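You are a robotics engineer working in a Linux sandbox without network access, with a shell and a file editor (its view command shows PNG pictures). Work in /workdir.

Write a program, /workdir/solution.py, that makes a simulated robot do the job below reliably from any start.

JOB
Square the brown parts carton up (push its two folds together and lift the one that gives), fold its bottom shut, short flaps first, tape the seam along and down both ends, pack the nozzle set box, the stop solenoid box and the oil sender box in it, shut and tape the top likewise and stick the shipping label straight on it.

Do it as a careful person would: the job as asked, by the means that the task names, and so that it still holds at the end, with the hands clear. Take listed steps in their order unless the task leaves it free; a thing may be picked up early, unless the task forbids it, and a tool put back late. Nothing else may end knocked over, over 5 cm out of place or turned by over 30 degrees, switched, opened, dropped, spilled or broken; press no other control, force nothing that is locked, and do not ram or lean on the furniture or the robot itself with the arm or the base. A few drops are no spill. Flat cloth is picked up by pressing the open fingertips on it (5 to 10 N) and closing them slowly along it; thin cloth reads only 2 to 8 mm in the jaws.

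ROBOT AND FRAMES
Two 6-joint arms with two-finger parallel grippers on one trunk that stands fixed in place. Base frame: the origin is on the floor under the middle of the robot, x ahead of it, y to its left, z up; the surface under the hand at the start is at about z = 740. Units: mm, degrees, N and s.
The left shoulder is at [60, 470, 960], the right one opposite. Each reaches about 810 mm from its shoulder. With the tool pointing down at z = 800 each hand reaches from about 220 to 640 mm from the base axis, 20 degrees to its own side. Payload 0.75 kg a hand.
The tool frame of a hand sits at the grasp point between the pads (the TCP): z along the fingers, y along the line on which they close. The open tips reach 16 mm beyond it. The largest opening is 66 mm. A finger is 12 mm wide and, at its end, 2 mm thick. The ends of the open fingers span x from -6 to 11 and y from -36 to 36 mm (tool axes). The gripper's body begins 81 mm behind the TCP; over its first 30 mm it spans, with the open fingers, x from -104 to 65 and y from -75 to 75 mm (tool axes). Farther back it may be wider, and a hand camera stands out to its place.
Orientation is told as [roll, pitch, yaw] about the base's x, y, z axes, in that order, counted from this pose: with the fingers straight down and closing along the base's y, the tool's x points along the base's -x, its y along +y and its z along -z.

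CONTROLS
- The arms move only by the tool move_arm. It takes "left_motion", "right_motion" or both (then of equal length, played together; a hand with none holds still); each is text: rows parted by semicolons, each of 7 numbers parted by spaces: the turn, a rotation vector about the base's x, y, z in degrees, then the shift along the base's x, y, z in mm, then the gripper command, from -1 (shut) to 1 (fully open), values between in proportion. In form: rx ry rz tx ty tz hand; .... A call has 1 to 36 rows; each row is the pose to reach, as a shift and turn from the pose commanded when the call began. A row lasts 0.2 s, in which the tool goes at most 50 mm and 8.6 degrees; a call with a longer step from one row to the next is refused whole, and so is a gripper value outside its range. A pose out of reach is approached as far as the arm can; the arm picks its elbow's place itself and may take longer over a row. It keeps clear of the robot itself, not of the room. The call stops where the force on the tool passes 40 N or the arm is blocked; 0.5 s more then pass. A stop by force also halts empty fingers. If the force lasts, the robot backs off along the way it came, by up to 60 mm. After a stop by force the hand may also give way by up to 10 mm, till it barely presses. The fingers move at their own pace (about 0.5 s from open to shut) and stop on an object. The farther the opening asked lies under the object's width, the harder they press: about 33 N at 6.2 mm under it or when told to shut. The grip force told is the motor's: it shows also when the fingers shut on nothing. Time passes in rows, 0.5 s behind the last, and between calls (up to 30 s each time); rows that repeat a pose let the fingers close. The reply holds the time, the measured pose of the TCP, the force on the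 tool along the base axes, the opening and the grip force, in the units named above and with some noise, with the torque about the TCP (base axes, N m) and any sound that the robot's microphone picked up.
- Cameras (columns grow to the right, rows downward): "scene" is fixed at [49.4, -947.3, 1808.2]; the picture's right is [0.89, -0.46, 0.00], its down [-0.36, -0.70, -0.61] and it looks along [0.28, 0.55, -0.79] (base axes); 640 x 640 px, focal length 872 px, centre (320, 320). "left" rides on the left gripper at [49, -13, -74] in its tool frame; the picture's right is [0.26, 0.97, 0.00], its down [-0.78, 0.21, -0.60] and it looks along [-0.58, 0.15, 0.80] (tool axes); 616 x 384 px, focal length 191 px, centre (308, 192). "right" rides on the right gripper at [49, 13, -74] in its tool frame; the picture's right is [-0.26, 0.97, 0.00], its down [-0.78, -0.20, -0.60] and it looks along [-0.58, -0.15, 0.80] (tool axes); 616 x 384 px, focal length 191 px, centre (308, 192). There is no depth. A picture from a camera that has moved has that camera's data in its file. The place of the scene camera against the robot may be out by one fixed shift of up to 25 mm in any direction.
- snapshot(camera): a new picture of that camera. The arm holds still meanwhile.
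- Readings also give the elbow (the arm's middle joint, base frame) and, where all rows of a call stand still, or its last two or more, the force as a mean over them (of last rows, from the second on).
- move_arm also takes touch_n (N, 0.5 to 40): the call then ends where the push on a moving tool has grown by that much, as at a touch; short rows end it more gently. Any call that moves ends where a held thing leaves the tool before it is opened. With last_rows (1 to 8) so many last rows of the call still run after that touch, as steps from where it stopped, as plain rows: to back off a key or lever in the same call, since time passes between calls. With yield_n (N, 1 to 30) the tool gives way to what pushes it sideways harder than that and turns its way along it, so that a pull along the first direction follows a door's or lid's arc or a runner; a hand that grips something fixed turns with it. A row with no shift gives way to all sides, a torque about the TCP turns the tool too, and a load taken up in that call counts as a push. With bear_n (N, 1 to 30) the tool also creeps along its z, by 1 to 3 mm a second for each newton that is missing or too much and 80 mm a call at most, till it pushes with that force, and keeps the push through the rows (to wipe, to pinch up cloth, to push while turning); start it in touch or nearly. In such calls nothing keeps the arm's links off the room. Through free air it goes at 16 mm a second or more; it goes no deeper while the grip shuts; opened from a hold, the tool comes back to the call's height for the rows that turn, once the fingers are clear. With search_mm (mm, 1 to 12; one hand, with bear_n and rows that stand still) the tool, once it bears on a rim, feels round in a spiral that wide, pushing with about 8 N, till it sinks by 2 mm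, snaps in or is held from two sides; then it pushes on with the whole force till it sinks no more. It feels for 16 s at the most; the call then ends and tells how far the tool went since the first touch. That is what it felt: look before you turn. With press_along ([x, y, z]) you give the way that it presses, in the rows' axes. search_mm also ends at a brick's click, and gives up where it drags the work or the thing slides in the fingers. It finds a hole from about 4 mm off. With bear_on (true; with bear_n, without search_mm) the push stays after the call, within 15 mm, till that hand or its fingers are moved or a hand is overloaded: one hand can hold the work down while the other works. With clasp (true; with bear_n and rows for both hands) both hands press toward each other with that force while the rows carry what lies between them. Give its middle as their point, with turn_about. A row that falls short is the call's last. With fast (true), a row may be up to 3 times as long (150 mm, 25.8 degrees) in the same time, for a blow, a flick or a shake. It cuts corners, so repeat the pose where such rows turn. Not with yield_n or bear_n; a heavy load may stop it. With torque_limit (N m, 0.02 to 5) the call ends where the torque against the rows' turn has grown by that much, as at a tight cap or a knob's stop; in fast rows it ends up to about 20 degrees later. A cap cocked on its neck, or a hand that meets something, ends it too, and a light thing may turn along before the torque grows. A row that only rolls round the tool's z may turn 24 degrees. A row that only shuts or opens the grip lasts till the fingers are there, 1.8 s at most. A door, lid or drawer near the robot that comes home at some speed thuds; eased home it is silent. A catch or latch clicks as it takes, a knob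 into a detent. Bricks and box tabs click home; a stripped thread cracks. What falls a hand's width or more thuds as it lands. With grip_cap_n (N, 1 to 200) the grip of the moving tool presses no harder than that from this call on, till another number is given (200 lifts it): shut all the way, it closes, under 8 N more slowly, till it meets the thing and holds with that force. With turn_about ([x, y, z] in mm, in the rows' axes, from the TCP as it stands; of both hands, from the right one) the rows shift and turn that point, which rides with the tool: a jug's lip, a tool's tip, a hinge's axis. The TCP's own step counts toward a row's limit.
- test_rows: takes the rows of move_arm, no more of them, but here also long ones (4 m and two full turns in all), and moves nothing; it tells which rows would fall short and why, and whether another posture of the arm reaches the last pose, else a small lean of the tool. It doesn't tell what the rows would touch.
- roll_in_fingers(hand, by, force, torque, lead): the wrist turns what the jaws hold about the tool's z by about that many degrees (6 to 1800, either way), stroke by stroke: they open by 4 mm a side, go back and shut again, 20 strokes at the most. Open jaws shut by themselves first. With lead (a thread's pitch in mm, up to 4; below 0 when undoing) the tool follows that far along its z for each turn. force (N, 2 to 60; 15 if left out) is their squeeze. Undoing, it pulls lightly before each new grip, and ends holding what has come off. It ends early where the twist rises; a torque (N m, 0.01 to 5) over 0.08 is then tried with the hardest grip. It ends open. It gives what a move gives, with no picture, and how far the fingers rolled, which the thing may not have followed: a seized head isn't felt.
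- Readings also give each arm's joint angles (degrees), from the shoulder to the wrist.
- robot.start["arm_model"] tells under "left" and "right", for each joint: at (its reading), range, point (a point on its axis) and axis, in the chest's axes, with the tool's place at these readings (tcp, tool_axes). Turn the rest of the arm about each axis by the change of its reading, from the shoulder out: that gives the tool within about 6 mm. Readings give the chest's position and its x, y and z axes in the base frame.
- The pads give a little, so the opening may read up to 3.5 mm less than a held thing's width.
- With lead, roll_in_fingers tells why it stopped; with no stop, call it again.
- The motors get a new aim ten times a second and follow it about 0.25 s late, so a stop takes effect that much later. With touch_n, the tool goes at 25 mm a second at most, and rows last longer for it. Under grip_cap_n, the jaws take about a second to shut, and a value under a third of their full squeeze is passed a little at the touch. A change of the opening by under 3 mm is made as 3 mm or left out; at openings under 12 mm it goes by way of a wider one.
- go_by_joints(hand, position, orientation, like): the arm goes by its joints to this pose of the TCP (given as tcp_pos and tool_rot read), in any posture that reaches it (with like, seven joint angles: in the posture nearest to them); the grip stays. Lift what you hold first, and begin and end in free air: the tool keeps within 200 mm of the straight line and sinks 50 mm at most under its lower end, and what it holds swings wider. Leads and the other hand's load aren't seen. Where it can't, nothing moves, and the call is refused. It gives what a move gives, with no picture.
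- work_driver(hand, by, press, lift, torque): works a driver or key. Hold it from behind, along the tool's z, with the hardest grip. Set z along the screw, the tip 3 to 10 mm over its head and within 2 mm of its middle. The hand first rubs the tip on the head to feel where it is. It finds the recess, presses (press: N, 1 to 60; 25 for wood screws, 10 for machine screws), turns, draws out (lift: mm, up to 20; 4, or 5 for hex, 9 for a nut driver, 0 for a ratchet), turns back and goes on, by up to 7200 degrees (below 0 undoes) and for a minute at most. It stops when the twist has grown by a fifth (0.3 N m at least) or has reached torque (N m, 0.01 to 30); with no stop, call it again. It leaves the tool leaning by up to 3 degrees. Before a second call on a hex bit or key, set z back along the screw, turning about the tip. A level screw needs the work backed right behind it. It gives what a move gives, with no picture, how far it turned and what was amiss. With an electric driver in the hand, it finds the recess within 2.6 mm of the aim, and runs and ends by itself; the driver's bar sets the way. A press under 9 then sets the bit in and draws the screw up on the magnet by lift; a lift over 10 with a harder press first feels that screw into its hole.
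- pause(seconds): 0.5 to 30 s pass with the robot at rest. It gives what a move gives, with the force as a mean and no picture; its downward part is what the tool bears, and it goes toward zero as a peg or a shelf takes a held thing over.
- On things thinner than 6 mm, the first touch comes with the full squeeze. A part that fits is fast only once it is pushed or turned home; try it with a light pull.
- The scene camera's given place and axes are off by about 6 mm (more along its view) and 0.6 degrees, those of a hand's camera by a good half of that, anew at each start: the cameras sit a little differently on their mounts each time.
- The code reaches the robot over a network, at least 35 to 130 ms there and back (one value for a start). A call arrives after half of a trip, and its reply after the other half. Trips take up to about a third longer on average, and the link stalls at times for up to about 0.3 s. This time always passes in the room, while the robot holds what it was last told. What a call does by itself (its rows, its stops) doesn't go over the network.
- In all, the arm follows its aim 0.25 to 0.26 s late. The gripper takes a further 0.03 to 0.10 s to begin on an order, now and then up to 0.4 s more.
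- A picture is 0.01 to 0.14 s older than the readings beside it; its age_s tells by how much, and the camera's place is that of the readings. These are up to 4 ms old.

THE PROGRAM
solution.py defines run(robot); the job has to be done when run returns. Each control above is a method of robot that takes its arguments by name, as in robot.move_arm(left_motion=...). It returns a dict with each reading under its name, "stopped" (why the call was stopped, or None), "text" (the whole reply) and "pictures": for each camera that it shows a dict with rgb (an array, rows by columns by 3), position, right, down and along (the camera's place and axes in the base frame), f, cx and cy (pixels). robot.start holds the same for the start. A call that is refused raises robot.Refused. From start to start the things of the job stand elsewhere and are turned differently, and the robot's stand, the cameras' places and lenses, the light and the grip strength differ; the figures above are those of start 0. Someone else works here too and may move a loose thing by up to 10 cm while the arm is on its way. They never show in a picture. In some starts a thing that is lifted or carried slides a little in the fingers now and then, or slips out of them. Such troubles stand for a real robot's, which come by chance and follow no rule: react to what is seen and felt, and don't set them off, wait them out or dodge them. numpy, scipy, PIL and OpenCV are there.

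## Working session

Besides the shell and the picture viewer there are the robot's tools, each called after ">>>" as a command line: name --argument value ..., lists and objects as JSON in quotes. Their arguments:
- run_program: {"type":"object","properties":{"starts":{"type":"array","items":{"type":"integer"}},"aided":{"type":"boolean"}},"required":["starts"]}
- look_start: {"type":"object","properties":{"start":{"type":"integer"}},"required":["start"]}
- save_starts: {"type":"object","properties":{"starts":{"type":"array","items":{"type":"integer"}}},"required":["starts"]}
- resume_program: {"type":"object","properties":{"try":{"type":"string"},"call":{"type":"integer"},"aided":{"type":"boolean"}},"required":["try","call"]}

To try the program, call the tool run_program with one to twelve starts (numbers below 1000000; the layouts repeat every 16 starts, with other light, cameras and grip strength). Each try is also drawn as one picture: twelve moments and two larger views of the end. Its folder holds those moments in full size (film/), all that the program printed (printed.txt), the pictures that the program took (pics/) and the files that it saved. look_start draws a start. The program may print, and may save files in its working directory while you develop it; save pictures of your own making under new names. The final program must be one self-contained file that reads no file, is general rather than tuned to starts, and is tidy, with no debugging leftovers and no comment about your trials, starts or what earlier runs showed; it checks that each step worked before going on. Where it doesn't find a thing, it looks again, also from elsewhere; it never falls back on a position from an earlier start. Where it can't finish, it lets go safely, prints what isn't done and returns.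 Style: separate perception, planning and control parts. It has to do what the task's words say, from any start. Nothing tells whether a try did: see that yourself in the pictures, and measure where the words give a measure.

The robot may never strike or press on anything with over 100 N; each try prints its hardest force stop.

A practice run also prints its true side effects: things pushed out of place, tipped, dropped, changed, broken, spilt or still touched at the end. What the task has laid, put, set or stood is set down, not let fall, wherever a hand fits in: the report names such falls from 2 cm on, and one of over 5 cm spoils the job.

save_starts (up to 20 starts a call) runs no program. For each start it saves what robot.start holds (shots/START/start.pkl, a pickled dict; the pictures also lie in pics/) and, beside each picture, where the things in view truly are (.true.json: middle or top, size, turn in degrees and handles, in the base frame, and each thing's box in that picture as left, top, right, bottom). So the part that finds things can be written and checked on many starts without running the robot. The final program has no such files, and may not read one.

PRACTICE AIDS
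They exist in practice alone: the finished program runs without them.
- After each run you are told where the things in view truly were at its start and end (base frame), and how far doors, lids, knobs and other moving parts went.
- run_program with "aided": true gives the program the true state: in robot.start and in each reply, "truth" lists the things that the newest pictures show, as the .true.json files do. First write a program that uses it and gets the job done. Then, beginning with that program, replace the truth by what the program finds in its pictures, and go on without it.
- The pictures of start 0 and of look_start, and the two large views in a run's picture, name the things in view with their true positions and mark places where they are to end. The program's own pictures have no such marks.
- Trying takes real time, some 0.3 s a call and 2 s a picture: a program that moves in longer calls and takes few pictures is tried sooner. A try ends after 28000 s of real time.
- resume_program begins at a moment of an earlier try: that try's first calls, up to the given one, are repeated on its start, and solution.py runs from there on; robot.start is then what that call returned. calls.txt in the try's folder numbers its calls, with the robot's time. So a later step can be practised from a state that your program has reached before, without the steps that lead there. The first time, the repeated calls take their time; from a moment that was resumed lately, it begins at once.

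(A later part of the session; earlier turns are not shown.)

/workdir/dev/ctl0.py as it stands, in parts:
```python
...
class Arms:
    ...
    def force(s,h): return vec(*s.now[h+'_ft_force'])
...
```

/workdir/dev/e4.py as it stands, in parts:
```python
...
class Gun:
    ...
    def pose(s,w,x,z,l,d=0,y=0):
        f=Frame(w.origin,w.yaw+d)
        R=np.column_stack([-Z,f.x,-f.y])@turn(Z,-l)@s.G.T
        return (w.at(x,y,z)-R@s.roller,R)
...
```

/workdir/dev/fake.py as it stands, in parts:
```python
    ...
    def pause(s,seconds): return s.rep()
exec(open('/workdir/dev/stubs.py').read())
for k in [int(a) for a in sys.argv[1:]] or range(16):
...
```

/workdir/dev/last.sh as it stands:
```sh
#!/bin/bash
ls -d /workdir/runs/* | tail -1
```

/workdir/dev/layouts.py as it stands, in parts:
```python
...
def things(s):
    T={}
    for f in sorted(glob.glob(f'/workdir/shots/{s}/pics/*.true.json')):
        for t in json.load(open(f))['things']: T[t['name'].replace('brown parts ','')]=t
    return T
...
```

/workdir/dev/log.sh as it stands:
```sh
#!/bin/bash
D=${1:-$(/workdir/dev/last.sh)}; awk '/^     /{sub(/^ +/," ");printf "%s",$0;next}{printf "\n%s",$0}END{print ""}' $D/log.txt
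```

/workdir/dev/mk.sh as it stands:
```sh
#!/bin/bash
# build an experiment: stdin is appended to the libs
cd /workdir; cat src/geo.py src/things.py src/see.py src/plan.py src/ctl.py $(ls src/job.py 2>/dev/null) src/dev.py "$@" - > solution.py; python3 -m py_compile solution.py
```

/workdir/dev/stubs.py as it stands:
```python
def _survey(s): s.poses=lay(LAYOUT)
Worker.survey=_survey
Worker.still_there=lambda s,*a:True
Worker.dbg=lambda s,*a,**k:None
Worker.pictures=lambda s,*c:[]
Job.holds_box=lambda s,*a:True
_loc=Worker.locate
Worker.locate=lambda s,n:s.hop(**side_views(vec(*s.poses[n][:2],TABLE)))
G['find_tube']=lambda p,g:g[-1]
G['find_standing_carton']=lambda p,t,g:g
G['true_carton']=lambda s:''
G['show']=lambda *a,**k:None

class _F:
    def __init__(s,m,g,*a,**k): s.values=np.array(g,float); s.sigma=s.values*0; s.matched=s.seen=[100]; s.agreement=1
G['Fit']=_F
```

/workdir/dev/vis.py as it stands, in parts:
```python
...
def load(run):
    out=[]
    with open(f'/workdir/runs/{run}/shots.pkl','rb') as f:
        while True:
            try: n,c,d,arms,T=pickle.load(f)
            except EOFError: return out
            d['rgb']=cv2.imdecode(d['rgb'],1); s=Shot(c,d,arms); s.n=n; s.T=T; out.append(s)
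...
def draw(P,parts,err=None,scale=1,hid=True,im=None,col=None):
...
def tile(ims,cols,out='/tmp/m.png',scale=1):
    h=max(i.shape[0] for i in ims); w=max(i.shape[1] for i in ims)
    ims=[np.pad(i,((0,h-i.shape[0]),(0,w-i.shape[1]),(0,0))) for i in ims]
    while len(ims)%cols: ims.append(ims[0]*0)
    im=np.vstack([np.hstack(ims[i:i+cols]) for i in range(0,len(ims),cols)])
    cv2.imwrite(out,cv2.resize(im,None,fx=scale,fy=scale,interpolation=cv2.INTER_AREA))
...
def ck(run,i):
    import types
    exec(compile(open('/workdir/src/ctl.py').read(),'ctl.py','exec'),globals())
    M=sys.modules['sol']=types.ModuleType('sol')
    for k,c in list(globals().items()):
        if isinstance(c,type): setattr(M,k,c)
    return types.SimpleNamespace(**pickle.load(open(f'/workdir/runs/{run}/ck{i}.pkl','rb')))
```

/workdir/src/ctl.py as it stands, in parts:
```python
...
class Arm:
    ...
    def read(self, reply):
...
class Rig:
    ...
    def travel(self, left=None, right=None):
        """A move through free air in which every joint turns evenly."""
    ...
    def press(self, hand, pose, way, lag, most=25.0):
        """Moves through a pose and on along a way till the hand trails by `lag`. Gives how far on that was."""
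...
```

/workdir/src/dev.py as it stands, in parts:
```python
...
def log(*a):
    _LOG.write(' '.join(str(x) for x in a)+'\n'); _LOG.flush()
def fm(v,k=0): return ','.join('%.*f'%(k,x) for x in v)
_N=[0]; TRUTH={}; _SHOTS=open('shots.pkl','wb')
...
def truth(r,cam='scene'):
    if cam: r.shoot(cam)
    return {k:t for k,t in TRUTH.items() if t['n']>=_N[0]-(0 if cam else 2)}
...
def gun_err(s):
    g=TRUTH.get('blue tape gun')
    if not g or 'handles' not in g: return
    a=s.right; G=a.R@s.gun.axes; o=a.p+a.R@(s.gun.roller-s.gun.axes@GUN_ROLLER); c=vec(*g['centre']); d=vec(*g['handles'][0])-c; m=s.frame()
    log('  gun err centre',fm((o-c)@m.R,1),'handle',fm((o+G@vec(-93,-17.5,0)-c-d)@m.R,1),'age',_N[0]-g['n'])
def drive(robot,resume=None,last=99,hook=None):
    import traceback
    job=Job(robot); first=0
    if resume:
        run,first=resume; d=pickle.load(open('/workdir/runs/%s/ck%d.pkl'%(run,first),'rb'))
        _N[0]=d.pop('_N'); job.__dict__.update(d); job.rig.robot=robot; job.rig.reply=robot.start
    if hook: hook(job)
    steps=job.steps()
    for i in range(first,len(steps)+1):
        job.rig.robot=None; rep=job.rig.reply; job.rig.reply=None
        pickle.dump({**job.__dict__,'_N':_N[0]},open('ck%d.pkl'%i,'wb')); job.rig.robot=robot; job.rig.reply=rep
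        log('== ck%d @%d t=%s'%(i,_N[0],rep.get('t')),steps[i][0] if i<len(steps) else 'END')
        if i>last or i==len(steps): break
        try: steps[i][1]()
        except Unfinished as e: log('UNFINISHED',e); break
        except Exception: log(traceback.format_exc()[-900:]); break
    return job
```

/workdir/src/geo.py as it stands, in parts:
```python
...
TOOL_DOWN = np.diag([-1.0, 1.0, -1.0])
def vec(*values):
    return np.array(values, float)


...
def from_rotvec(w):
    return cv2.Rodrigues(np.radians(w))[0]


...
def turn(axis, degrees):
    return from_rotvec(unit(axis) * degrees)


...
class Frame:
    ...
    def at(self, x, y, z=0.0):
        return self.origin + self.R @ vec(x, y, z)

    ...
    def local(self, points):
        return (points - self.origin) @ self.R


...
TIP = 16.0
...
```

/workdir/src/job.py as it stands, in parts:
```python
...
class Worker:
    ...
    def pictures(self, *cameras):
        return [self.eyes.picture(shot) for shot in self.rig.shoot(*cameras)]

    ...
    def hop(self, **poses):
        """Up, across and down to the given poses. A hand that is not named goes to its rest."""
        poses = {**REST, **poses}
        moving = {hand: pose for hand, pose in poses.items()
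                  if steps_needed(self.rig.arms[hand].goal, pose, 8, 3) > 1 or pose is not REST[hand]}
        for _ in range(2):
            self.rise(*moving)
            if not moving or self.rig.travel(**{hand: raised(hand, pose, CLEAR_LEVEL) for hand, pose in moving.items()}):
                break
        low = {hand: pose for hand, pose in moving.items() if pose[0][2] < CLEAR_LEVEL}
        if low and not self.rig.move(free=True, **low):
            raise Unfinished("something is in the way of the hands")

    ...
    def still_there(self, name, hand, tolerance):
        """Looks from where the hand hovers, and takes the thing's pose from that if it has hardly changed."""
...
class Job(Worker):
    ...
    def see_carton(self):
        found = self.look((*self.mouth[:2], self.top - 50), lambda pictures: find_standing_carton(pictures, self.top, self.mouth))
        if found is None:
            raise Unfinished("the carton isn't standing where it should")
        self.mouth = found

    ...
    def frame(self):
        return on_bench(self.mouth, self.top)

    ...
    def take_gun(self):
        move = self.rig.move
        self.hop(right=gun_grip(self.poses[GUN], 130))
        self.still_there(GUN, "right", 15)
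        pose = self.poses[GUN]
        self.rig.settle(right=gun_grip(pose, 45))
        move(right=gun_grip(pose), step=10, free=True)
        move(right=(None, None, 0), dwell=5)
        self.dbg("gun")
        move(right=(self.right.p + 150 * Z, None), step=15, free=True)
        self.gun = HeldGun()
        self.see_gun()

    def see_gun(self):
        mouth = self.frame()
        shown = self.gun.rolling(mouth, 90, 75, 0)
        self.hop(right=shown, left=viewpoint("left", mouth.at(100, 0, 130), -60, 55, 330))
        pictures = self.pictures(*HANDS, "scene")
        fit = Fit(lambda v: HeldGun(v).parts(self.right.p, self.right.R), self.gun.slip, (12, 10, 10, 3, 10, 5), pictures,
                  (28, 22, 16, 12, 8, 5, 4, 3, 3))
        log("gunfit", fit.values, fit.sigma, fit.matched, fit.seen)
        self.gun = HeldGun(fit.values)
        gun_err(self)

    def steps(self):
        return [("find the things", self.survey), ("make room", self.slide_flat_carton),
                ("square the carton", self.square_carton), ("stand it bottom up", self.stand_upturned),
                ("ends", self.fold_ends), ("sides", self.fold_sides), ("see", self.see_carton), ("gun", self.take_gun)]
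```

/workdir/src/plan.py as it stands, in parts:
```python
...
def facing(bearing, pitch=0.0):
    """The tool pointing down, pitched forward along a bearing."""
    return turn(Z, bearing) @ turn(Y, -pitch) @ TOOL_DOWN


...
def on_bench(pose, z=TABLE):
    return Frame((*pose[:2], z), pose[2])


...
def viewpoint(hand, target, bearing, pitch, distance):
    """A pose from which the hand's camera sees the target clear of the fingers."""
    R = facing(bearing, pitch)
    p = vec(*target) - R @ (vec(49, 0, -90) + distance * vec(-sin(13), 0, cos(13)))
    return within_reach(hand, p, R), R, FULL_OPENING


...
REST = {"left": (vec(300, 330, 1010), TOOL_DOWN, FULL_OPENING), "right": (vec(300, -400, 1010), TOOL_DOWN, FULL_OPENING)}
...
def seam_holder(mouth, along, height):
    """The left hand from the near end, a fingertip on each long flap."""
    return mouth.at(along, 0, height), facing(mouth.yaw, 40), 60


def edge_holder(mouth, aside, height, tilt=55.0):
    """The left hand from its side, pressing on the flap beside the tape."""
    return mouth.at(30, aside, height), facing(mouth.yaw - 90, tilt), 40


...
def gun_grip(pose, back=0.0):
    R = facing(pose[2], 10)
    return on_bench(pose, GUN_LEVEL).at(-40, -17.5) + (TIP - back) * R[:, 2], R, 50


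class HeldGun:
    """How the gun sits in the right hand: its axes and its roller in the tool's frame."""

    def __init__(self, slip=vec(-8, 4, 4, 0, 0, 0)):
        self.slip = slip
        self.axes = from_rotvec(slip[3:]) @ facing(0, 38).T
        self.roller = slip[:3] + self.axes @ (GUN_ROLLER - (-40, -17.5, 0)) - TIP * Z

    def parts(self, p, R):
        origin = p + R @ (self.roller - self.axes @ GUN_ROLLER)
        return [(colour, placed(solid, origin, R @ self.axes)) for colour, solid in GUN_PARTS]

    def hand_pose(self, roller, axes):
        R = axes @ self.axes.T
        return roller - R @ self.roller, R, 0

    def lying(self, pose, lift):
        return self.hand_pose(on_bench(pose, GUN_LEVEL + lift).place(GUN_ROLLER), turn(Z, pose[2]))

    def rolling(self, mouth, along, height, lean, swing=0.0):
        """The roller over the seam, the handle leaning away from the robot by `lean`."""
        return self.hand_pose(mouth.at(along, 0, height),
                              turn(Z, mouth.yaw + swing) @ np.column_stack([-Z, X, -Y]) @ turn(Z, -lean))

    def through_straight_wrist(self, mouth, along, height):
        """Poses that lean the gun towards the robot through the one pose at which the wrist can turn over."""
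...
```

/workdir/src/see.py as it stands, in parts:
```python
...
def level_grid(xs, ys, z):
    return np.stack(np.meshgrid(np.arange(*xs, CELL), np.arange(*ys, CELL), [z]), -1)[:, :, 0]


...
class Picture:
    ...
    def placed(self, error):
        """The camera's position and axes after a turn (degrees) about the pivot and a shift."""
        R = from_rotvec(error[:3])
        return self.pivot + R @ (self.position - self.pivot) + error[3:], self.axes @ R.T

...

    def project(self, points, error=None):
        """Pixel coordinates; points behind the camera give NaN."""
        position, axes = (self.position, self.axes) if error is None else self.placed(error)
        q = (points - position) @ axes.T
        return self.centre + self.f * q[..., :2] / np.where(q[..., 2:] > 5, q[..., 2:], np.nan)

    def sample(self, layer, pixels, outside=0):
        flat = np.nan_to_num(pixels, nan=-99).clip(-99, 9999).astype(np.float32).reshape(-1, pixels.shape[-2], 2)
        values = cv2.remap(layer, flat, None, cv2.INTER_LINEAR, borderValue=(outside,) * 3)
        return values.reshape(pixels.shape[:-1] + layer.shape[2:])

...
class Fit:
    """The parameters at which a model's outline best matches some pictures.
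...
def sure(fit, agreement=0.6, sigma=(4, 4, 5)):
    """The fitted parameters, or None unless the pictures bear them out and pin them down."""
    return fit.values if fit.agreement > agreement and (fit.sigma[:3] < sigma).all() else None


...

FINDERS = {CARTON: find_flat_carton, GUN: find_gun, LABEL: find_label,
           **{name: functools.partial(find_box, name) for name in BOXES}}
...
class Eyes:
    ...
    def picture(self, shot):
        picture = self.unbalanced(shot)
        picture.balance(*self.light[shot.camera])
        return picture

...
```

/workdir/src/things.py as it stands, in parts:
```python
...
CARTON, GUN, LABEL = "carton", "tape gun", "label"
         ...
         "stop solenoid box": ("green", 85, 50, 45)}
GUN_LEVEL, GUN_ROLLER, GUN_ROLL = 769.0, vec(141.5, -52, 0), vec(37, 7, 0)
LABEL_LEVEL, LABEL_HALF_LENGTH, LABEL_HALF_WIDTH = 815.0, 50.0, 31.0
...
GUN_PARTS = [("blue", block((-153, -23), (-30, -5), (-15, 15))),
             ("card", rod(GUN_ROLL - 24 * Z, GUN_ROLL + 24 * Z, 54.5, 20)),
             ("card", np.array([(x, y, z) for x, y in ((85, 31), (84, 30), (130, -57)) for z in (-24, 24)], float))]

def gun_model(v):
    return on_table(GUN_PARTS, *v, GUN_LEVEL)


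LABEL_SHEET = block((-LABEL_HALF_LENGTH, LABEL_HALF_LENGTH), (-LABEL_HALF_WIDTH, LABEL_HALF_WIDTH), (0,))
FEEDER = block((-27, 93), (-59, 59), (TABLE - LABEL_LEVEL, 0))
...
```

>>> resume_program --try "083_start2" --call 134 --aided true

```text
start 2: the program crashed; ended at 179 s after 0 calls; force stops 0; side effects: pk gun is still touched; picture: runs/084_start2/film.png
truly, at the start (base frame, mm): brown parts carton middle [390.0, -63.0, 742.0], turned -94.0 degrees; nozzle set box middle [224.0, 260.0, 756.0], turned 66.0 degrees; brown parts carton inside top [346.0, -60.0, 813.0], turned -94.0 degrees; stop solenoid box middle [317.0, 104.0, 762.0], turned -113.0 degrees; oil sender box middle [335.0, 281.0, 760.0], turned -20.0 degrees; shipping label middle [449.0, 228.0, 815.0], turned -58.0 degrees; label feeder middle [477.0, 245.0, 777.0], turned -58.0 degrees; brown parts carton left bottom flap middle [310.0, -28.0, 748.0], turned to 0.0 degrees (shut 90.0, open 0.0); brown parts carton front bottom flap middle [304.0, -57.0, 742.0], turned to 0.0 degrees (shut 90.0, open 0.0); brown parts carton back bottom flap middle [294.0, -197.0, 751.0], turned to 0.0 degrees (shut 90.0, open 0.0); brown parts carton left wall middle [393.0, -33.0, 748.0], turned to 2.0 degrees (shut 90.0, open 0.0); brown parts carton back wall middle [381.0, -203.0, 751.0], turned to 178.0 degrees (shut 90.0, open 0.0); brown parts carton left top flap middle [475.0, -39.0, 748.0], turned to 0.0 degrees (shut 90.0, open 0.0); brown parts carton front top flap middle [477.0, -70.0, 742.0], turned to 0.0 degrees (shut 90.0, open 0.0); brown parts carton back top flap middle [467.0, -209.0, 751.0], turned to 0.0 degrees (shut 90.0, open 0.0)
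truly, at the end (base frame, mm): brown parts carton middle [363.0, 5.0, 861.0], turned 160.0 degrees; nozzle set box middle [224.0, 260.0, 756.0], turned 66.0 degrees; brown parts carton inside top [339.0, -62.0, 906.0], turned 160.0 degrees; stop solenoid box middle [307.0, 173.0, 762.0], turned -90.0 degrees; oil sender box middle [335.0, 281.0, 760.0], turned -20.0 degrees; shipping label middle [449.0, 228.0, 815.0], turned -58.0 degrees; blue tape gun middle [472.0, -103.0, 1133.0], turned 141.0 degrees; brown parts carton front bottom flap middle [354.0, -19.0, 936.0], turned to 47.0 degrees (shut 90.0, open 0.0); brown parts carton back bottom flap middle [321.0, -104.0, 936.0], turned to 48.0 degrees (shut 90.0, open 0.0); brown parts carton left bottom flap middle [400.0, -84.0, 906.0], turned to 93.7 degrees (shut 90.0, open 0.0); brown parts carton right bottom flap middle [275.0, -39.0, 906.0], turned to 94.0 degrees (shut 90.0, open 0.0); brown parts carton left wall middle [433.0, -97.0, 861.0], turned to 89.0 degrees (shut 90.0, open 0.0); brown parts carton right wall middle [242.0, -27.0, 861.0], turned to 89.0 degrees (shut 90.0, open 0.0); brown parts carton back wall middle [312.0, -129.0, 861.0], turned to 91.0 degrees (shut 90.0, open 0.0); brown parts carton left top flap middle [433.0, -97.0, 779.0], turned to -0.0 degrees (shut 90.0, open 0.0); brown parts carton front top flap middle [363.0, 5.0, 775.0], turned to 0.5 degrees (shut 90.0, open 0.0)
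truly, parts that move: brown parts carton left bottom flap turns from 90 (shut) to 0 (open) degrees: 0 at the start, 0 to 172 on the way, 93.7 at the end; brown parts carton front bottom flap turns from 90 (shut) to 0 (open) degrees: 0 at the start, 0 to 88.2 on the way, 47 at the end; brown parts carton back bottom flap turns from 90 (shut) to 0 (open) degrees: 0 at the start, 0 to 89.6 on the way, 48 at the end; brown parts carton left wall turns from 90 (shut) to 0 (open) degrees: 2 at the start, 2 to 92.7 on the way, 89 at the end; brown parts carton back wall turns from 90 (shut) to 0 (open) degrees: 178 at the start, 87.3 to 178 on the way, 91 at the end; brown parts carton left top flap turns from 90 (shut) to 0 (open) degrees: 0 at the start, 0 to 0 on the way, -0 at the end; brown parts carton front top flap turns from 90 (shut) to 0 (open) degrees: 0 at the start, 0 to 0.5 on the way, 0.5 at the end; brown parts carton back top flap turns from 90 (shut) to 0 (open) degrees: 0 at the start, -1.7 to 0.9 on the way, 0.9 at the end
Traceback (most recent call last):
  File "solution.py", line 1752, in run
    def run(robot): drive(robot,resume=('083_start2',8),hook=hook)
                    ~~~~~^^^^^^^^^^^^^^^^^^^^^^^^^^^^^^^^^^^^^^^^^
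  File "solution.py", line 1738, in drive
    pickle.dump({**job.__dict__,'_N':_N[0]},open('ck%d.pkl'%i,'wb')); job.rig.robot=robot; job.rig.reply=rep
    ~~~~~~~~~~~^^^^^^^^^^^^^^^^^^^^^^^^^^^^^^^^^^^^^^^^^^^^^^^^^^^^^
AttributeError: Can't get local object 'hook.<locals>.<lambda>'
```

```bash
cd /workdir; dev/log.sh; cat > /tmp/t2.py <<'E'
exec(open('/workdir/dev/vis.py').read())
J=ck('084_start2',9); S=load('084_start2'); P=[J.eyes.picture(s) for s in S]; a=J.rig.right
G=a.R@J.gun.axes; o=a.p+a.R@(J.gun.roller-J.gun.axes@GUN_ROLLER)
g=level_grid((-170*4,170*4),(-100*4,100*4),-27*4)/4
ims=[]
for p in P[:2]:
    im=cv2.resize(p.sample(p.rgb,p.project(o+g@G.T))[:,:,::-1].clip(0,255).astype(np.uint8),None,fx=2,fy=2)
    for x in range(-150,170,50): cv2.line(im,((x+170)*2,0),((x+170)*2,8),(0,255,0)); cv2.putText(im,str(x),((x+170)*2,20),0,.4,(0,255,0))
    for y in range(-75,100,25): cv2.line(im,(0,(y+100)*2),(8,(y+100)*2),(0,255,0)); cv2.putText(im,str(y),(10,(y+100)*2),0,.4,(0,255,0))
    ims.append(im)
tile(ims+[draw(p,J.gun.parts(a.p,a.R)) for p in P[:4]],2,scale=0.9)
E
python3 /tmp/t2.py
```

```text
Traceback (most recent call last):
  File "/tmp/t2.py", line 2, in <module>
    J=ck('084_start2',9); S=load('084_start2'); P=[J.eyes.picture(s) for s in S]; a=J.rig.right
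  File "<string>", line 40, in ck
FileNotFoundError: [Errno 2] No such file or directory: '/workdir/runs/084_start2/ck9.pkl'
```

View /tmp/m.png

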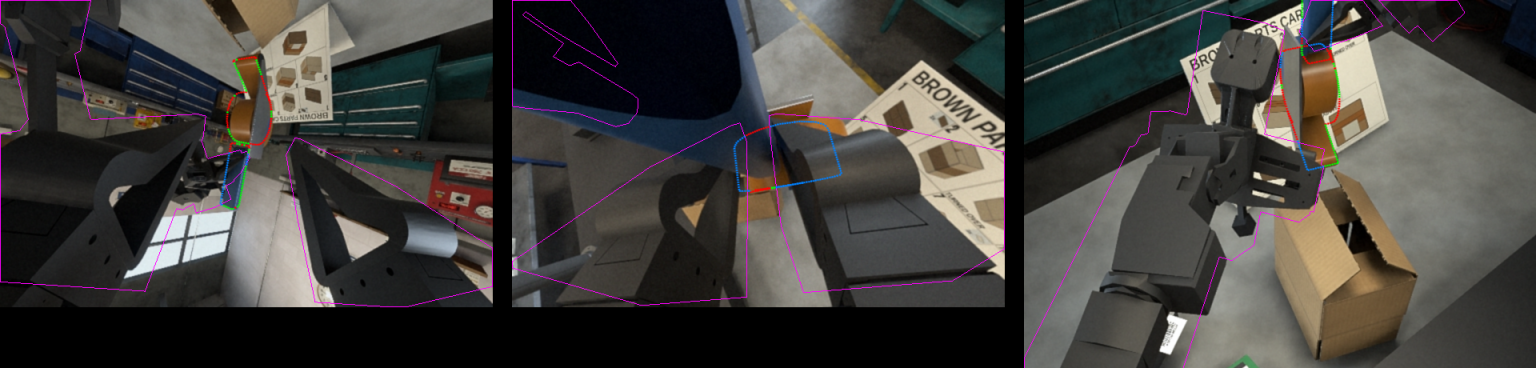

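```bash
cd /workdir; sed -i 's/def drive(robot,resume=None,last=99,hook=None):/def drive(robot,resume=None,last=99,hook=None,only=None):/; s/^    steps=job.steps()$/    steps=job.steps()\n    if only: steps=steps[:first]+[(f.__name__,functools.partial(f,job)) for f in only]/' src/dev.py; dev/mk.sh <<'EOF'
def views(s):
    m=s.frame()
    for b,p,d in ((-110,70,260),(-85,55,260),(-50,45,280),(-30,55,280)):
        s.rig.travel(left=viewpoint('left',m.at(105,0,150),b,p,d)); s.pictures('left')
    s.pictures('scene')
def run(robot): drive(robot,resume=('083_start2',8),only=[views])
EOF
```

```text
(no output)
```

>>> resume_program --try "083_start2" --call 134

```text
start 2: the program ran to its end; ended at 187 s after 9 calls; force stops 0; side effects: pk gun is still touched; picture: runs/085_start2/film.png
truly, at the start (base frame, mm): brown parts carton middle [390.0, -63.0, 742.0], turned -94.0 degrees; nozzle set box middle [224.0, 260.0, 756.0], turned 66.0 degrees; brown parts carton inside top [346.0, -60.0, 813.0], turned -94.0 degrees; stop solenoid box middle [317.0, 104.0, 762.0], turned -113.0 degrees; oil sender box middle [335.0, 281.0, 760.0], turned -20.0 degrees; shipping label middle [449.0, 228.0, 815.0], turned -58.0 degrees; label feeder middle [477.0, 245.0, 777.0], turned -58.0 degrees; brown parts carton left bottom flap middle [310.0, -28.0, 748.0], turned to 0.0 degrees (shut 90.0, open 0.0); brown parts carton front bottom flap middle [304.0, -57.0, 742.0], turned to 0.0 degrees (shut 90.0, open 0.0); brown parts carton back bottom flap middle [294.0, -197.0, 751.0], turned to 0.0 degrees (shut 90.0, open 0.0); brown parts carton left wall middle [393.0, -33.0, 748.0], turned to 2.0 degrees (shut 90.0, open 0.0); brown parts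 carton back wall middle [381.0, -203.0, 751.0], turned to 178.0 degrees (shut 90.0, open 0.0); brown parts carton left top flap middle [475.0, -39.0, 748.0], turned to 0.0 degrees (shut 90.0, open 0.0); brown parts carton front top flap middle [477.0, -70.0, 742.0], turned to 0.0 degrees (shut 90.0, open 0.0); brown parts carton back top flap middle [467.0, -209.0, 751.0], turned to 0.0 degrees (shut 90.0, open 0.0)
truly, at the end (base frame, mm): brown parts carton middle [363.0, 5.0, 861.0], turned 160.0 degrees; nozzle set box middle [224.0, 260.0, 756.0], turned 66.0 degrees; oil sender box middle [335.0, 281.0, 760.0], turned -20.0 degrees; shipping label middle [449.0, 228.0, 815.0], turned -58.0 degrees; blue tape gun middle [472.0, -102.0, 1134.0], turned 141.0 degrees; brown parts carton front bottom flap middle [354.0, -19.0, 936.0], turned to 47.0 degrees (shut 90.0, open 0.0); brown parts carton back bottom flap middle [321.0, -104.0, 936.0], turned to 48.0 degrees (shut 90.0, open 0.0); brown parts carton right bottom flap middle [275.0, -39.0, 906.0], turned to 94.0 degrees (shut 90.0, open 0.0); brown parts carton left bottom flap middle [400.0, -84.0, 906.0], turned to 93.7 degrees (shut 90.0, open 0.0); brown parts carton right wall middle [242.0, -27.0, 861.0], turned to 89.0 degrees (shut 90.0, open 0.0); brown parts carton left wall middle [433.0, -97.0, 861.0], turned to 89.0 degrees (shut 90.0, open 0.0); brown parts carton right top flap middle [242.0, -27.0, 779.0], turned to -0.0 degrees (shut 90.0, open 0.0); brown parts carton front top flap middle [363.0, 5.0, 775.0], turned to 0.5 degrees (shut 90.0, open 0.0); brown parts carton left top flap middle [433.0, -97.0, 779.0], turned to -0.0 degrees (shut 90.0, open 0.0)
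truly, parts that move: brown parts carton left bottom flap turns from 90 (shut) to 0 (open) degrees: 0 at the start, 0 to 93.7 on the way, 93.7 at the end; brown parts carton front bottom flap turns from 90 (shut) to 0 (open) degrees: 0 at the start, 0 to 47 on the way, 47 at the end; brown parts carton back bottom flap turns from 90 (shut) to 0 (open) degrees: 0 at the start, 0 to 48 on the way, 48 at the end; brown parts carton left wall turns from 90 (shut) to 0 (open) degrees: 2 at the start, 2 to 89 on the way, 89 at the end; brown parts carton back wall turns from 90 (shut) to 0 (open) degrees: 178 at the start, 91 to 178 on the way, 91 at the end; brown parts carton left top flap turns from 90 (shut) to 0 (open) degrees: 0 at the start, 0 to 0 on the way, -0 at the end; brown parts carton front top flap turns from 90 (shut) to 0 (open) degrees: 0 at the start, 0 to 0.5 on the way, 0.5 at the end; brown parts carton back top flap turns from 90 (shut) to 0 (open) degrees: 0 at the start, 0 to 0.9 on the way, 0.9 at the end
```

```bash
cd /workdir; dev/log.sh; sed -i 's/084_/085_/g' /tmp/t2.py; python3 /tmp/t2.py
```

```text
== ck8 @134 t=179.4 views
== ck9 @143 t=187.2 END
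```

View /tmp/m.png

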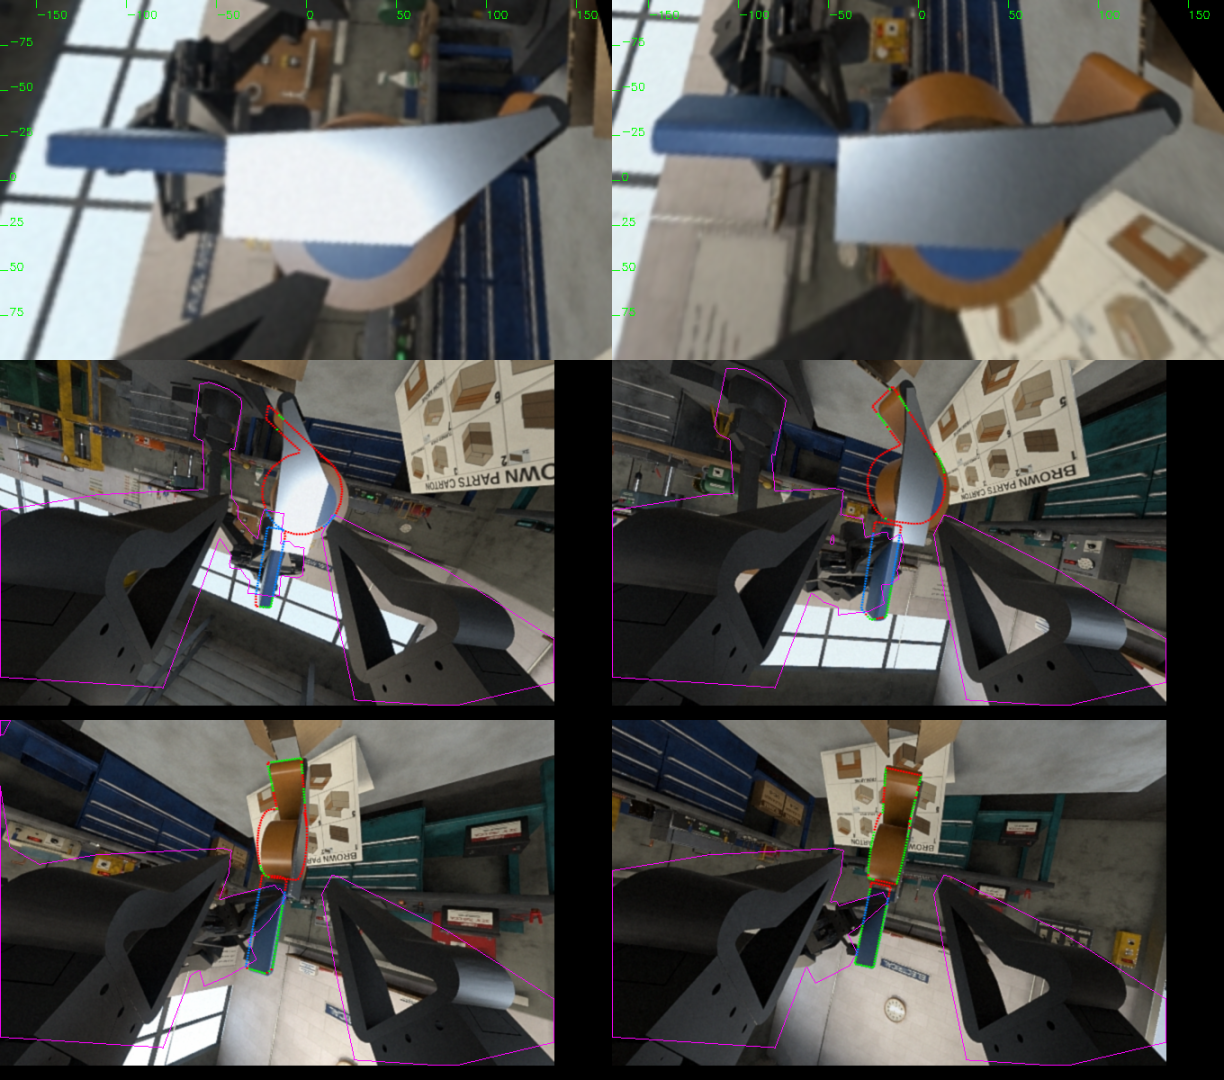

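```bash
cd /workdir; python3 - <<'E'
s=open('src/things.py').read()
s=s.replace('''

def gun_model(v):''','''
GUN_PLATE = np.array([(x, y, z) for x, y in ((-39, -34), (142, -52), (147, -45), (70, 26), (-39, 22)) for z in (-29, -26)], float)


def gun_model(v):''')
s=s.replace('''LABEL_SHEET = block''','''def gun_in_hand(slip):
    """The gun's origin and axes in the tool's frame. It hangs with its handle against the camera's stalk."""
    axes = from_rotvec(slip[3:]) @ (turn(Y, -38) @ TOOL_DOWN).T
    return slip[:3] - axes @ GUN_GRIP - TIP * Z, axes


def held_gun_model(slip):
    return [(colour, placed(solid, *gun_in_hand(slip))) for colour, solid in GUN_PARTS + [(None, GUN_PLATE)]]


LABEL_SHEET = block''')
s=s.replace("GUN_LEVEL, GUN_ROLLER, GUN_ROLL = 769.0, vec(141.5, -52, 0), vec(37, 7, 0)","GUN_LEVEL, GUN_ROLLER, GUN_ROLL, GUN_GRIP = 769.0, vec(141.5, -52, 0), vec(37, 7, 0), vec(-40, -17.5, 0)")
open('src/things.py','w').write(s)
s=open('src/see.py').read()
s=s.replace('''    def project(self, points, error=None):''','''    def relative_to(self, p, R):
        """From now on, points are given in the frame of a hand at this pose."""
        self.position, self.pivot, self.axes = (self.position - p) @ R, (self.pivot - p) @ R, self.axes @ R
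        return self

    def project(self, points, error=None):''')
s=s.replace('''FINDERS = {CARTON''','''def find_held_gun(pictures):
    """How far the gun is off its usual seat. The pictures are relative to the hand."""
    fit = Fit(held_gun_model, np.zeros(6), (5, 5, 5, 2, 5, 3), pictures, (16, 12, 8, 5, 4, 3, 3))
    log("gunfit", fit.values, fit.sigma, fit.matched, fit.seen)
    return sure(fit, 0.45, 9)


FINDERS = {CARTON''')
open('src/see.py','w').write(s)
s=open('src/plan.py').read()
a=s.index("class HeldGun"); b=s.index("    def hand_pose")
s=s[:a]+'''class HeldGun:
    """Poses of the right hand that put the gun's roller somewhere."""

    def __init__(self, slip):
        origin, self.axes = gun_in_hand(slip)
        self.roller = origin + self.axes @ GUN_ROLLER

'''+s[b:]
s=s.replace("at(-40, -17.5) + (TIP","place(GUN_GRIP) + (TIP")
s+='''

def gun_showings(mouth):
    """Poses in which the left camera sees the gun's face against the table, and then its edge along the seam."""
    gun, place = HeldGun(np.zeros(6)), vec(470, -290, 35)
    return [dict(right=gun.lying(place, 95), left=viewpoint("left", (490, -260, 860), -70, 40, 420)),
            dict(right=gun.rolling(mouth, 95, 75, 0), left=viewpoint("left", mouth.at(105, 0, 130), mouth.yaw - 8, 50, 270))]
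'''
open('src/plan.py','w').write(s)
s=open('src/job.py').read()
s=s[:s.index("        self.gun = HeldGun()")]
s+='''        self.see_gun()

    def see_gun(self):
        pictures = []
        for poses in gun_showings(self.frame()):
            self.hop(**poses)
            pictures += [picture.relative_to(self.right.p, self.right.R) for picture in self.pictures("left", "scene")]
        self.slip = find_held_gun(pictures)
        self.gun = HeldGun(self.slip)
        gun_err(self)

    def roll(self, *steps, **options):
        done = self.rig.move(right=[self.gun.rolling(self.frame(), *step) for step in steps], **{"step": 5, "swing": 4, **options})
        roll_dbg(self, steps[-1])
        return done

    def tape_first_half(self):
        mouth, move, roll = self.frame(), self.rig.move, self.roll
        self.rig.travel(left=seam_holder(mouth, -30, 85))
        move(left=seam_holder(mouth, -30, 50), free=True)
        move(left=seam_holder(mouth, -30, 5), step=8)
        self.rig.press("left", seam_holder(mouth, -30, 0), -Z, 14)
        self.dbg("held")
        roll((140, 40, 10), (134, -36, 10), step=25, free=True)
        roll((112, -42, 10), (85, -42, 10))
        roll((85, -15, 10), (100, 5, 10), (100, 22, 5))
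        roll((85, 22, 0), (85, -3, 0))
        roll((25, -3, 0))
        move(left=[seam_holder(mouth, -35, 15), seam_holder(mouth, -70, 70)], step=15, free=True)
        move(left=[edge_holder(mouth, 150, 70), edge_holder(mouth, 100, 50), edge_holder(mouth, 45, 30)], free=True)
        self.rig.press("left", edge_holder(mouth, 45, 0), -Z, 10)
        self.dbg("edge")

    def tape_second_half(self):
        mouth, move, roll = self.frame(), self.rig.move, self.roll
        over = self.gun.through_straight_wrist(mouth, 25, 25)
        move(right=[self.gun.rolling(mouth, 25, 25, 0), over[0]], step=20, swing=5, free=True)
        move(right=over[1:], step=45, swing=8.1, free=True)
        roll((32, 22, -55), step=20, free=True)
        roll((32, -8, -50), (15, -8, -50), (-5, -16, -50), (-30, -20, -50))
        roll((-85, -20, -50))
        roll((-125, -10, -50), (-130, -20, -66))
        roll((-98, -20, -66))
        roll((-98, -52, -66))
        roll((-104, -50, -55), (-104, -50, -42), swing=3)
        roll((-106, -50, -32), swing=3)
        roll((-108, -50, -22), swing=3)
        roll((-150, -60, -22))
        roll((-160, 70, -30), step=20, free=True)
        move(left=edge_holder(mouth, 75, 60), step=20, free=True)

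    def put_gun_back(self):
        mouth, move = self.frame(), self.rig.move
        self.hop(right=(*self.right.goal, 0))
        over = self.gun.through_straight_wrist(mouth, -20, 80)
        move(right=over[-1], step=30, swing=5, free=True)
        move(right=over[-2::-1], step=45, swing=8.1, free=True)
        move(right=self.gun.rolling(mouth, -20, 80, 0), free=True)
        self.hop(right=self.gun.lying(self.gun_home, 25))
        move(right=self.gun.lying(self.gun_home, -5), step=5)
        self.dbg("laid", "right")
        move(right=(None, None, 50), dwell=3)
        move(right=(self.right.p + 15 * Z, None), step=10)
        move(right=(self.right.p + 130 * Z, None), free=True)
        self.still_there(GUN, "right", 30)
        self.see_carton()

    def steps(self):
        return [("find the things", self.survey), ("make room", self.slide_flat_carton),
                ("square the carton", self.square_carton), ("stand it bottom up", self.stand_upturned),
                ("ends", self.fold_ends), ("sides", self.fold_sides), ("see", self.see_carton), ("gun", self.take_gun),
                ("tape1", self.tape_first_half), ("tape2", self.tape_second_half), ("back", self.put_gun_back)]
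'''
s=s.replace('''        pose = self.poses[GUN]
''','''        pose = self.gun_home = self.poses[GUN]
''')
open('src/job.py','w').write(s)
s=open('src/dev.py').read()
s=s.replace("def drive(robot",'''def roll_dbg(s,step):
    m=s.frame(); a=s.right; T=truth(s.rig); g=T.get('blue tape gun'); o=''
    if g and 'handles' in g:
        c=m.local(vec(*g['centre'])); d=m.local(vec(*g['handles'][0]))-c
        lean=math.degrees(math.atan2(d[0],d[2]))+10.66; side=math.degrees(math.asin(d[1]/94.6))
        G=turn(X,-side)@np.column_stack([-Z,X,-Y])@turn(Z,-lean); o='true %s lean %.0f side %.0f'%(fm(c+G@GUN_ROLLER),lean,side)
    log('#%d'%_N[0],fm(step),'read',fm(m.local(a.p+a.R@s.gun.roller)),o,'F',fm(a.force@m.R),'C',fm(m.local(vec(*T['carton']['centre']))) if 'carton' in T else '')
def drive(robot''')
open('src/dev.py','w').write(s)
open('dev/stubs.py','a').write("G['roll_dbg']=lambda *a:None\nG['find_held_gun']=lambda p:np.zeros(6)\n")
E
dev/mk.sh <<'EOF'
def run(robot): drive(robot)
EOF
python3 dev/fake.py 2 13; dev/mk.sh <<'EOF'
def run(robot): drive(robot,resume=('083_start2',7))
EOF
```

```text
2 | == ck11 @129 t=265 END | IKWARN#118 right [  95.   -4.   96.  127.  -51. -334.] 160 | IKWARN#119 right [  73.  -27.  138.   31.   -7. -281.] 333 | IKWARN#120 right [  58.  -20.  115.   35.   26. -267.] 232 | IKWARN#121 right [  42.   -1.   85.   25.   51. -208.] 123
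13 | == ck11 @136 t=278 END | IKWARN#125 right [  95.   -4.   96.  127.  -51. -334.] 160 | IKWARN#126 right [  73.  -27.  138.   31.   -7. -281.] 333 | IKWARN#127 right [  58.  -20.  115.   35.   26. -267.] 232 | IKWARN#128 right [  45.   -1.   85.   23.   51. -205.] 121
```

```bash
cd /workdir; python3 - <<'E'
s=open('src/job.py').read()
s=s.replace('''A hand that is not named goes to its rest."""
        poses = {**REST, **poses}
''','''A hand that is not named goes to its rest; None keeps it still."""
        poses = {hand: pose for hand, pose in {**REST, **poses}.items() if pose is not None}
''')
s=s.replace("self.hop(right=(*self.right.goal, 0))","self.hop(right=None)")
open('src/job.py','w').write(s)
E
dev/mk.sh <<'EOF'
def run(robot): drive(robot)
EOF
python3 dev/fake.py 2; dev/mk.sh <<'EOF'
def run(robot): drive(robot,resume=('083_start2',7))
EOF
```

```text
2 | == ck11 @128 t=257 END
```

>>> resume_program --try "083_start2" --call 118 --aided true

```text
start 2: the program ran to its end; ended at 281 s after 82 calls; force stops 0; side effects: none; picture: runs/086_start2/film.png
truly, at the start (base frame, mm): brown parts carton middle [390.0, -63.0, 742.0], turned -94.0 degrees; nozzle set box middle [224.0, 260.0, 756.0], turned 66.0 degrees; brown parts carton inside top [346.0, -60.0, 813.0], turned -94.0 degrees; stop solenoid box middle [317.0, 104.0, 762.0], turned -113.0 degrees; oil sender box middle [335.0, 281.0, 760.0], turned -20.0 degrees; shipping label middle [449.0, 228.0, 815.0], turned -58.0 degrees; label feeder middle [477.0, 245.0, 777.0], turned -58.0 degrees; brown parts carton left bottom flap middle [310.0, -28.0, 748.0], turned to 0.0 degrees (shut 90.0, open 0.0); brown parts carton front bottom flap middle [304.0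, -57.0, 742.0], turned to 0.0 degrees (shut 90.0, open 0.0); brown parts carton back bottom flap middle [294.0, -197.0, 751.0], turned to 0.0 degrees (shut 90.0, open 0.0); brown parts carton left wall middle [393.0, -33.0, 748.0], turned to 2.0 degrees (shut 90.0, open 0.0); brown parts carton back wall middle [381.0, -203.0, 751.0], turned to 178.0 degrees (shut 90.0, open 0.0); brown parts carton left top flap middle [475.0, -39.0, 748.0], turned to 0.0 degrees (shut 90.0, open 0.0); brown parts carton front top flap middle [477.0, -70.0, 742.0], turned to 0.0 degrees (shut 90.0, open 0.0); brown parts carton back top flap middle [467.0, -209.0, 751.0], turned to 0.0 degrees (shut 90.0, open 0.0)
truly, at the end (base frame, mm): brown parts carton middle [368.0, 3.0, 861.0], turned 161.0 degrees; nozzle set box middle [224.0, 260.0, 756.0], turned 66.0 degrees; brown parts carton inside top [345.0, -65.0, 906.0], turned 161.0 degrees; stop solenoid box middle [307.0, 173.0, 762.0], turned -90.0 degrees; oil sender box middle [335.0, 281.0, 760.0], turned -20.0 degrees; shipping label middle [449.0, 228.0, 815.0], turned -58.0 degrees; brown parts carton back bottom flap middle [329.0, -98.0, 912.0], turned to 90.3 degrees (shut 90.0, open 0.0); brown parts carton right bottom flap middle [280.0, -44.0, 906.0], turned to 93.9 degrees (shut 90.0, open 0.0); brown parts carton back wall middle [317.0, -131.0, 861.0], turned to 91.8 degrees (shut 90.0, open 0.0); brown parts carton front bottom flap middle [356.0, -31.0, 912.0], turned to 90.5 degrees (shut 90.0, open 0.0); brown parts carton left bottom flap middle [406.0, -84.0, 906.0], turned to 93.6 degrees (shut 90.0, open 0.0); brown parts carton right wall middle [246.0, -31.0, 861.0], turned to 88.2 degrees (shut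 90.0, open 0.0); brown parts carton left wall middle [439.0, -97.0, 861.0], turned to 88.2 degrees (shut 90.0, open 0.0); brown parts carton back top flap middle [318.0, -131.0, 775.0], turned to 0.8 degrees (shut 90.0, open 0.0); brown parts carton right top flap middle [246.0, -31.0, 779.0], turned to -0.0 degrees (shut 90.0, open 0.0); brown parts carton front top flap middle [368.0, 3.0, 775.0], turned to 0.8 degrees (shut 90.0, open 0.0)
truly, parts that move: brown parts carton left bottom flap turns from 90 (shut) to 0 (open) degrees: 0 at the start, 0 to 172 on the way, 93.6 at the end; brown parts carton front bottom flap turns from 90 (shut) to 0 (open) degrees: 0 at the start, 0 to 90.5 on the way, 90.5 at the end; brown parts carton back bottom flap turns from 90 (shut) to 0 (open) degrees: 0 at the start, 0 to 90.5 on the way, 90.3 at the end; brown parts carton left wall turns from 90 (shut) to 0 (open) degrees: 2 at the start, 2 to 92.7 on the way, 88.2 at the end; brown parts carton back wall turns from 90 (shut) to 0 (open) degrees: 178 at the start, 87.3 to 178 on the way, 91.8 at the end; brown parts carton left top flap turns from 90 (shut) to 0 (open) degrees: 0 at the start, 0 to 0 on the way, -0 at the end; brown parts carton front top flap turns from 90 (shut) to 0 (open) degrees: 0 at the start, 0 to 1.1 on the way, 0.8 at the end; brown parts carton back top flap turns from 90 (shut) to 0 (open) degrees: 0 at the start, -1.7 to 1.6 on the way, 0.8 at the end
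```

```bash
cd /workdir; dev/log.sh
```

```text
== ck7 @118 t=160.3 gun
#122 still_there tape gun right -> True 402,-511,30 err 4,5,1
#127 gun |l p298,331,1009 e-1,2,-1 F3,-3,-0 w66 |r p382,-546,752 e2,0,-0 F-5,1,4 w22 CARTON(363,5,861)y160t90 fbf=47 rbf=94
gunfit [-3.8 -0.8  5.7 -1.   0.8 -1.4] [1.2 1.9 1.1 0.9 0.4 0.8] [29, 36, 52, 22] [45, 45, 73, 48]
  gun err centre 2.3,6.1,-1.0 handle -0.9,6.8,-2.5 age 0
== ck8 @138 t=185.1 tape1
#142 held |l p314,-53,922 e2,-7,22 F-4,1,15 w58 |r p470,-84,1154 e-0,1,1 F-3,-2,-5 w22 CARTON(365,4,861)y160t90 bbf=90 fbf=90 lbf=94 rbf=94
#145 134,-36,10 read 134,-2,-37 true 126,-7,-32 lean 12 side -0 F 7,6,-3 C 2,65,-53
  SND#146 ['heard: rip']
#147 85,-42,10 read 107,-3,-42 true 114,-8,-43 lean 5 side -1 F 11,4,-3 C 2,65,-53
  SND#148 ['heard: rip']
#149 100,22,5 read 101,2,22 true 97,-2,22 lean 6 side -1 F 7,7,-1 C 2,65,-53
  SND#150 ['heard: rip']
#151 85,-3,0 read 83,9,10 true 74,0,12 lean 3 side -2 F 4,5,8 C 2,65,-53
  SND#152 ['heard: rip, rip']
#153 25,-3,0 read 26,5,10 true 19,-2,11 lean 2 side -1 F 4,5,3 C 2,65,-53
#156 edge |l p385,-29,922 e1,-5,18 F0,-0,12 w39 |r p399,-68,1103 e-1,-1,14 F4,2,1 w22 CARTON(365,4,861)y160t90 bbf=90 fbf=90 lbf=94 rbf=94
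== ck9 @157 t=215.5 tape2
  SND#158 ['heard: rip']
#161 32,22,-55 read 33,-3,25 true 26,-10,20 lean -53 side 1 F 2,-5,-5 C 2,66,-53
  SND#162 ['heard: rip, rip, rip']
#163 -30,-20,-50 read -18,7,1 true -11,-0,9 lean -57 side -0 F 3,-5,4 C 2,66,-53
  SND#164 ['heard: rip, rip']
#165 -85,-20,-50 read -72,7,-1 true -64,-1,9 lean -58 side -0 F 4,-3,2 C 2,66,-53
  SND#166 ['heard: rip']
#167 -130,-20,-66 read -130,0,-20 true -136,-6,-27 lean -63 side 1 F 5,-4,-4 C 2,66,-53
  SND#168 ['heard: rip']
#169 -98,-20,-66 read -107,3,-22 true -113,-6,-29 lean -62 side 1 F -9,4,-5 C 5,66,-53
  SND#170 ['heard: rip']
#171 -98,-52,-66 read -106,5,-53 true -113,-5,-60 lean -62 side 1 F -5,0,-0 C 5,66,-53
#173 -104,-50,-42 read -105,2,-53 true -116,-5,-58 lean -38 side 1 F -4,6,-5 C 6,65,-53
#175 -106,-50,-32 read -108,3,-51 true -119,-5,-54 lean -28 side 1 F -4,7,-3 C 6,65,-53
#177 -108,-50,-22 read -116,4,-47 true -128,-7,-49 lean -18 side 1 F -5,5,-0 C 6,65,-53
#179 -150,-60,-22 read -148,2,-58 true -158,-7,-60 lean -19 side 1 F 3,-5,-6 C 6,65,-53
  SND#180 ['heard: snap']
#181 -160,70,-30 read -161,2,68 true -172,-7,65 lean -26 side 2 F 3,-5,-8 C 6,65,-53
== ck10 @182 t=252.7 back
#189 laid |l p297,332,1008 e-2,2,-0 F2,-2,0 w66 |r p383,-545,755 e4,-1,1 F-3,2,1 w22 CARTON(368,3,861)y161t90 bbf=90 fbf=90 rbf=94
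#195 still_there tape gun right -> True 409,-508,27 err 4,4,1
#200 see_carton -> None carton 345,-59,-19,109,95,83,86 true 342,-64,-21 b=90 f=90 l=88 l=94 r=94
== ck11 @200 t=280.8 END
```

```bash
cd /workdir; grep -n -i "snap\|go(" runs/052_start2/log.txt runs/052_start2/printed.txt 2>/dev/null | head; grep -B3 -A1 snap runs/052_start2/log.txt | cut -c1-150; cat > /tmp/t2.py <<'E'
exec(open('/workdir/dev/vis.py').read())
J=ck('086_start2',11); S=load('086_start2'); m=on_bench(J.mouth,J.top)
def crop(s,c,r=110,k=2):
    p=J.eyes.picture(s); u,v=p.project(c).astype(int); im=np.pad(s.data['rgb'][:,:,::-1],((r,r),(r,r),(0,0)))[v:v+2*r,u:u+2*r]
    return cv2.resize(im,(330,330),interpolation=cv2.INTER_CUBIC)
ims=[crop(s,m.at(-100,0,-30)) for s in S if s.n in (171,175,177,179,181)]+[crop(s,m.at(0,0,-30)) for s in S[-3:]]
tile(ims,4)
E
python3 /tmp/t2.py
```

```text
runs/052_start2/log.txt:5:  SND#5 ['heard: snap']
      roller -106,-6,-54 lean -54 side 0 [382.0, 10.0, 861.0]
#3 (-104, -50, -42) |r p167,-5,1018 e1,1,-7 F-4,2,-7 w22
      roller -105,-3,-55 lean -41 side -0 [382.0, 10.0, 861.0]
  SND#5 ['heard: snap']
#5 (-106, -50, -32) |r p194,-11,1035 e1,1,-4 F-5,3,-6 w22
```

View /tmp/m.png

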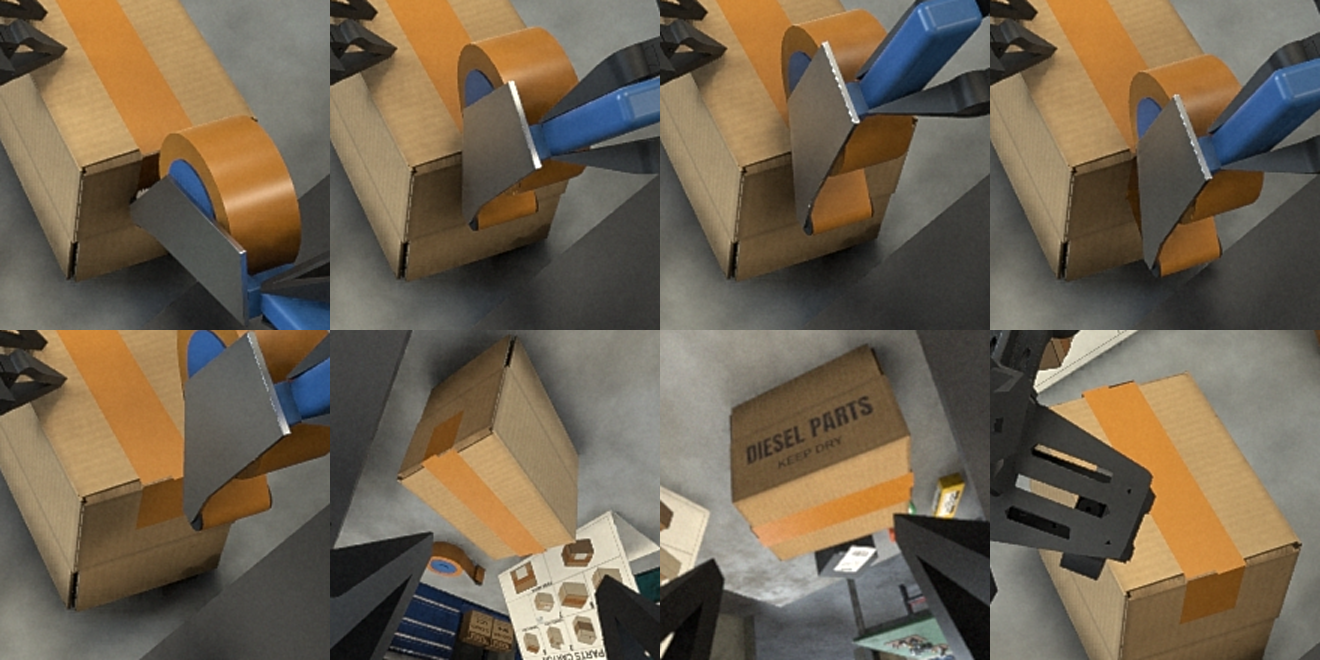

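```bash
cd /workdir; dev/mk.sh <<'EOF'
def views(s):
    m=s.frame()
    s.hop(left=viewpoint('left',m.at(-125,0,-10),-108,50,215)); s.pictures('left')
    s.hop(right=viewpoint('right',m.at(120,0,-10),75,50,215)); s.pictures('right')
    s.hop(right=(vec(590,-270,960),facing(10,50),66)); s.pictures('right')
    s.hop(right=(vec(590,-170,900),facing(10,60),66)); s.pictures('right')
def run(robot): drive(robot,resume=('086_start2',11),only=[views])
EOF
```

```text
(no output)
```

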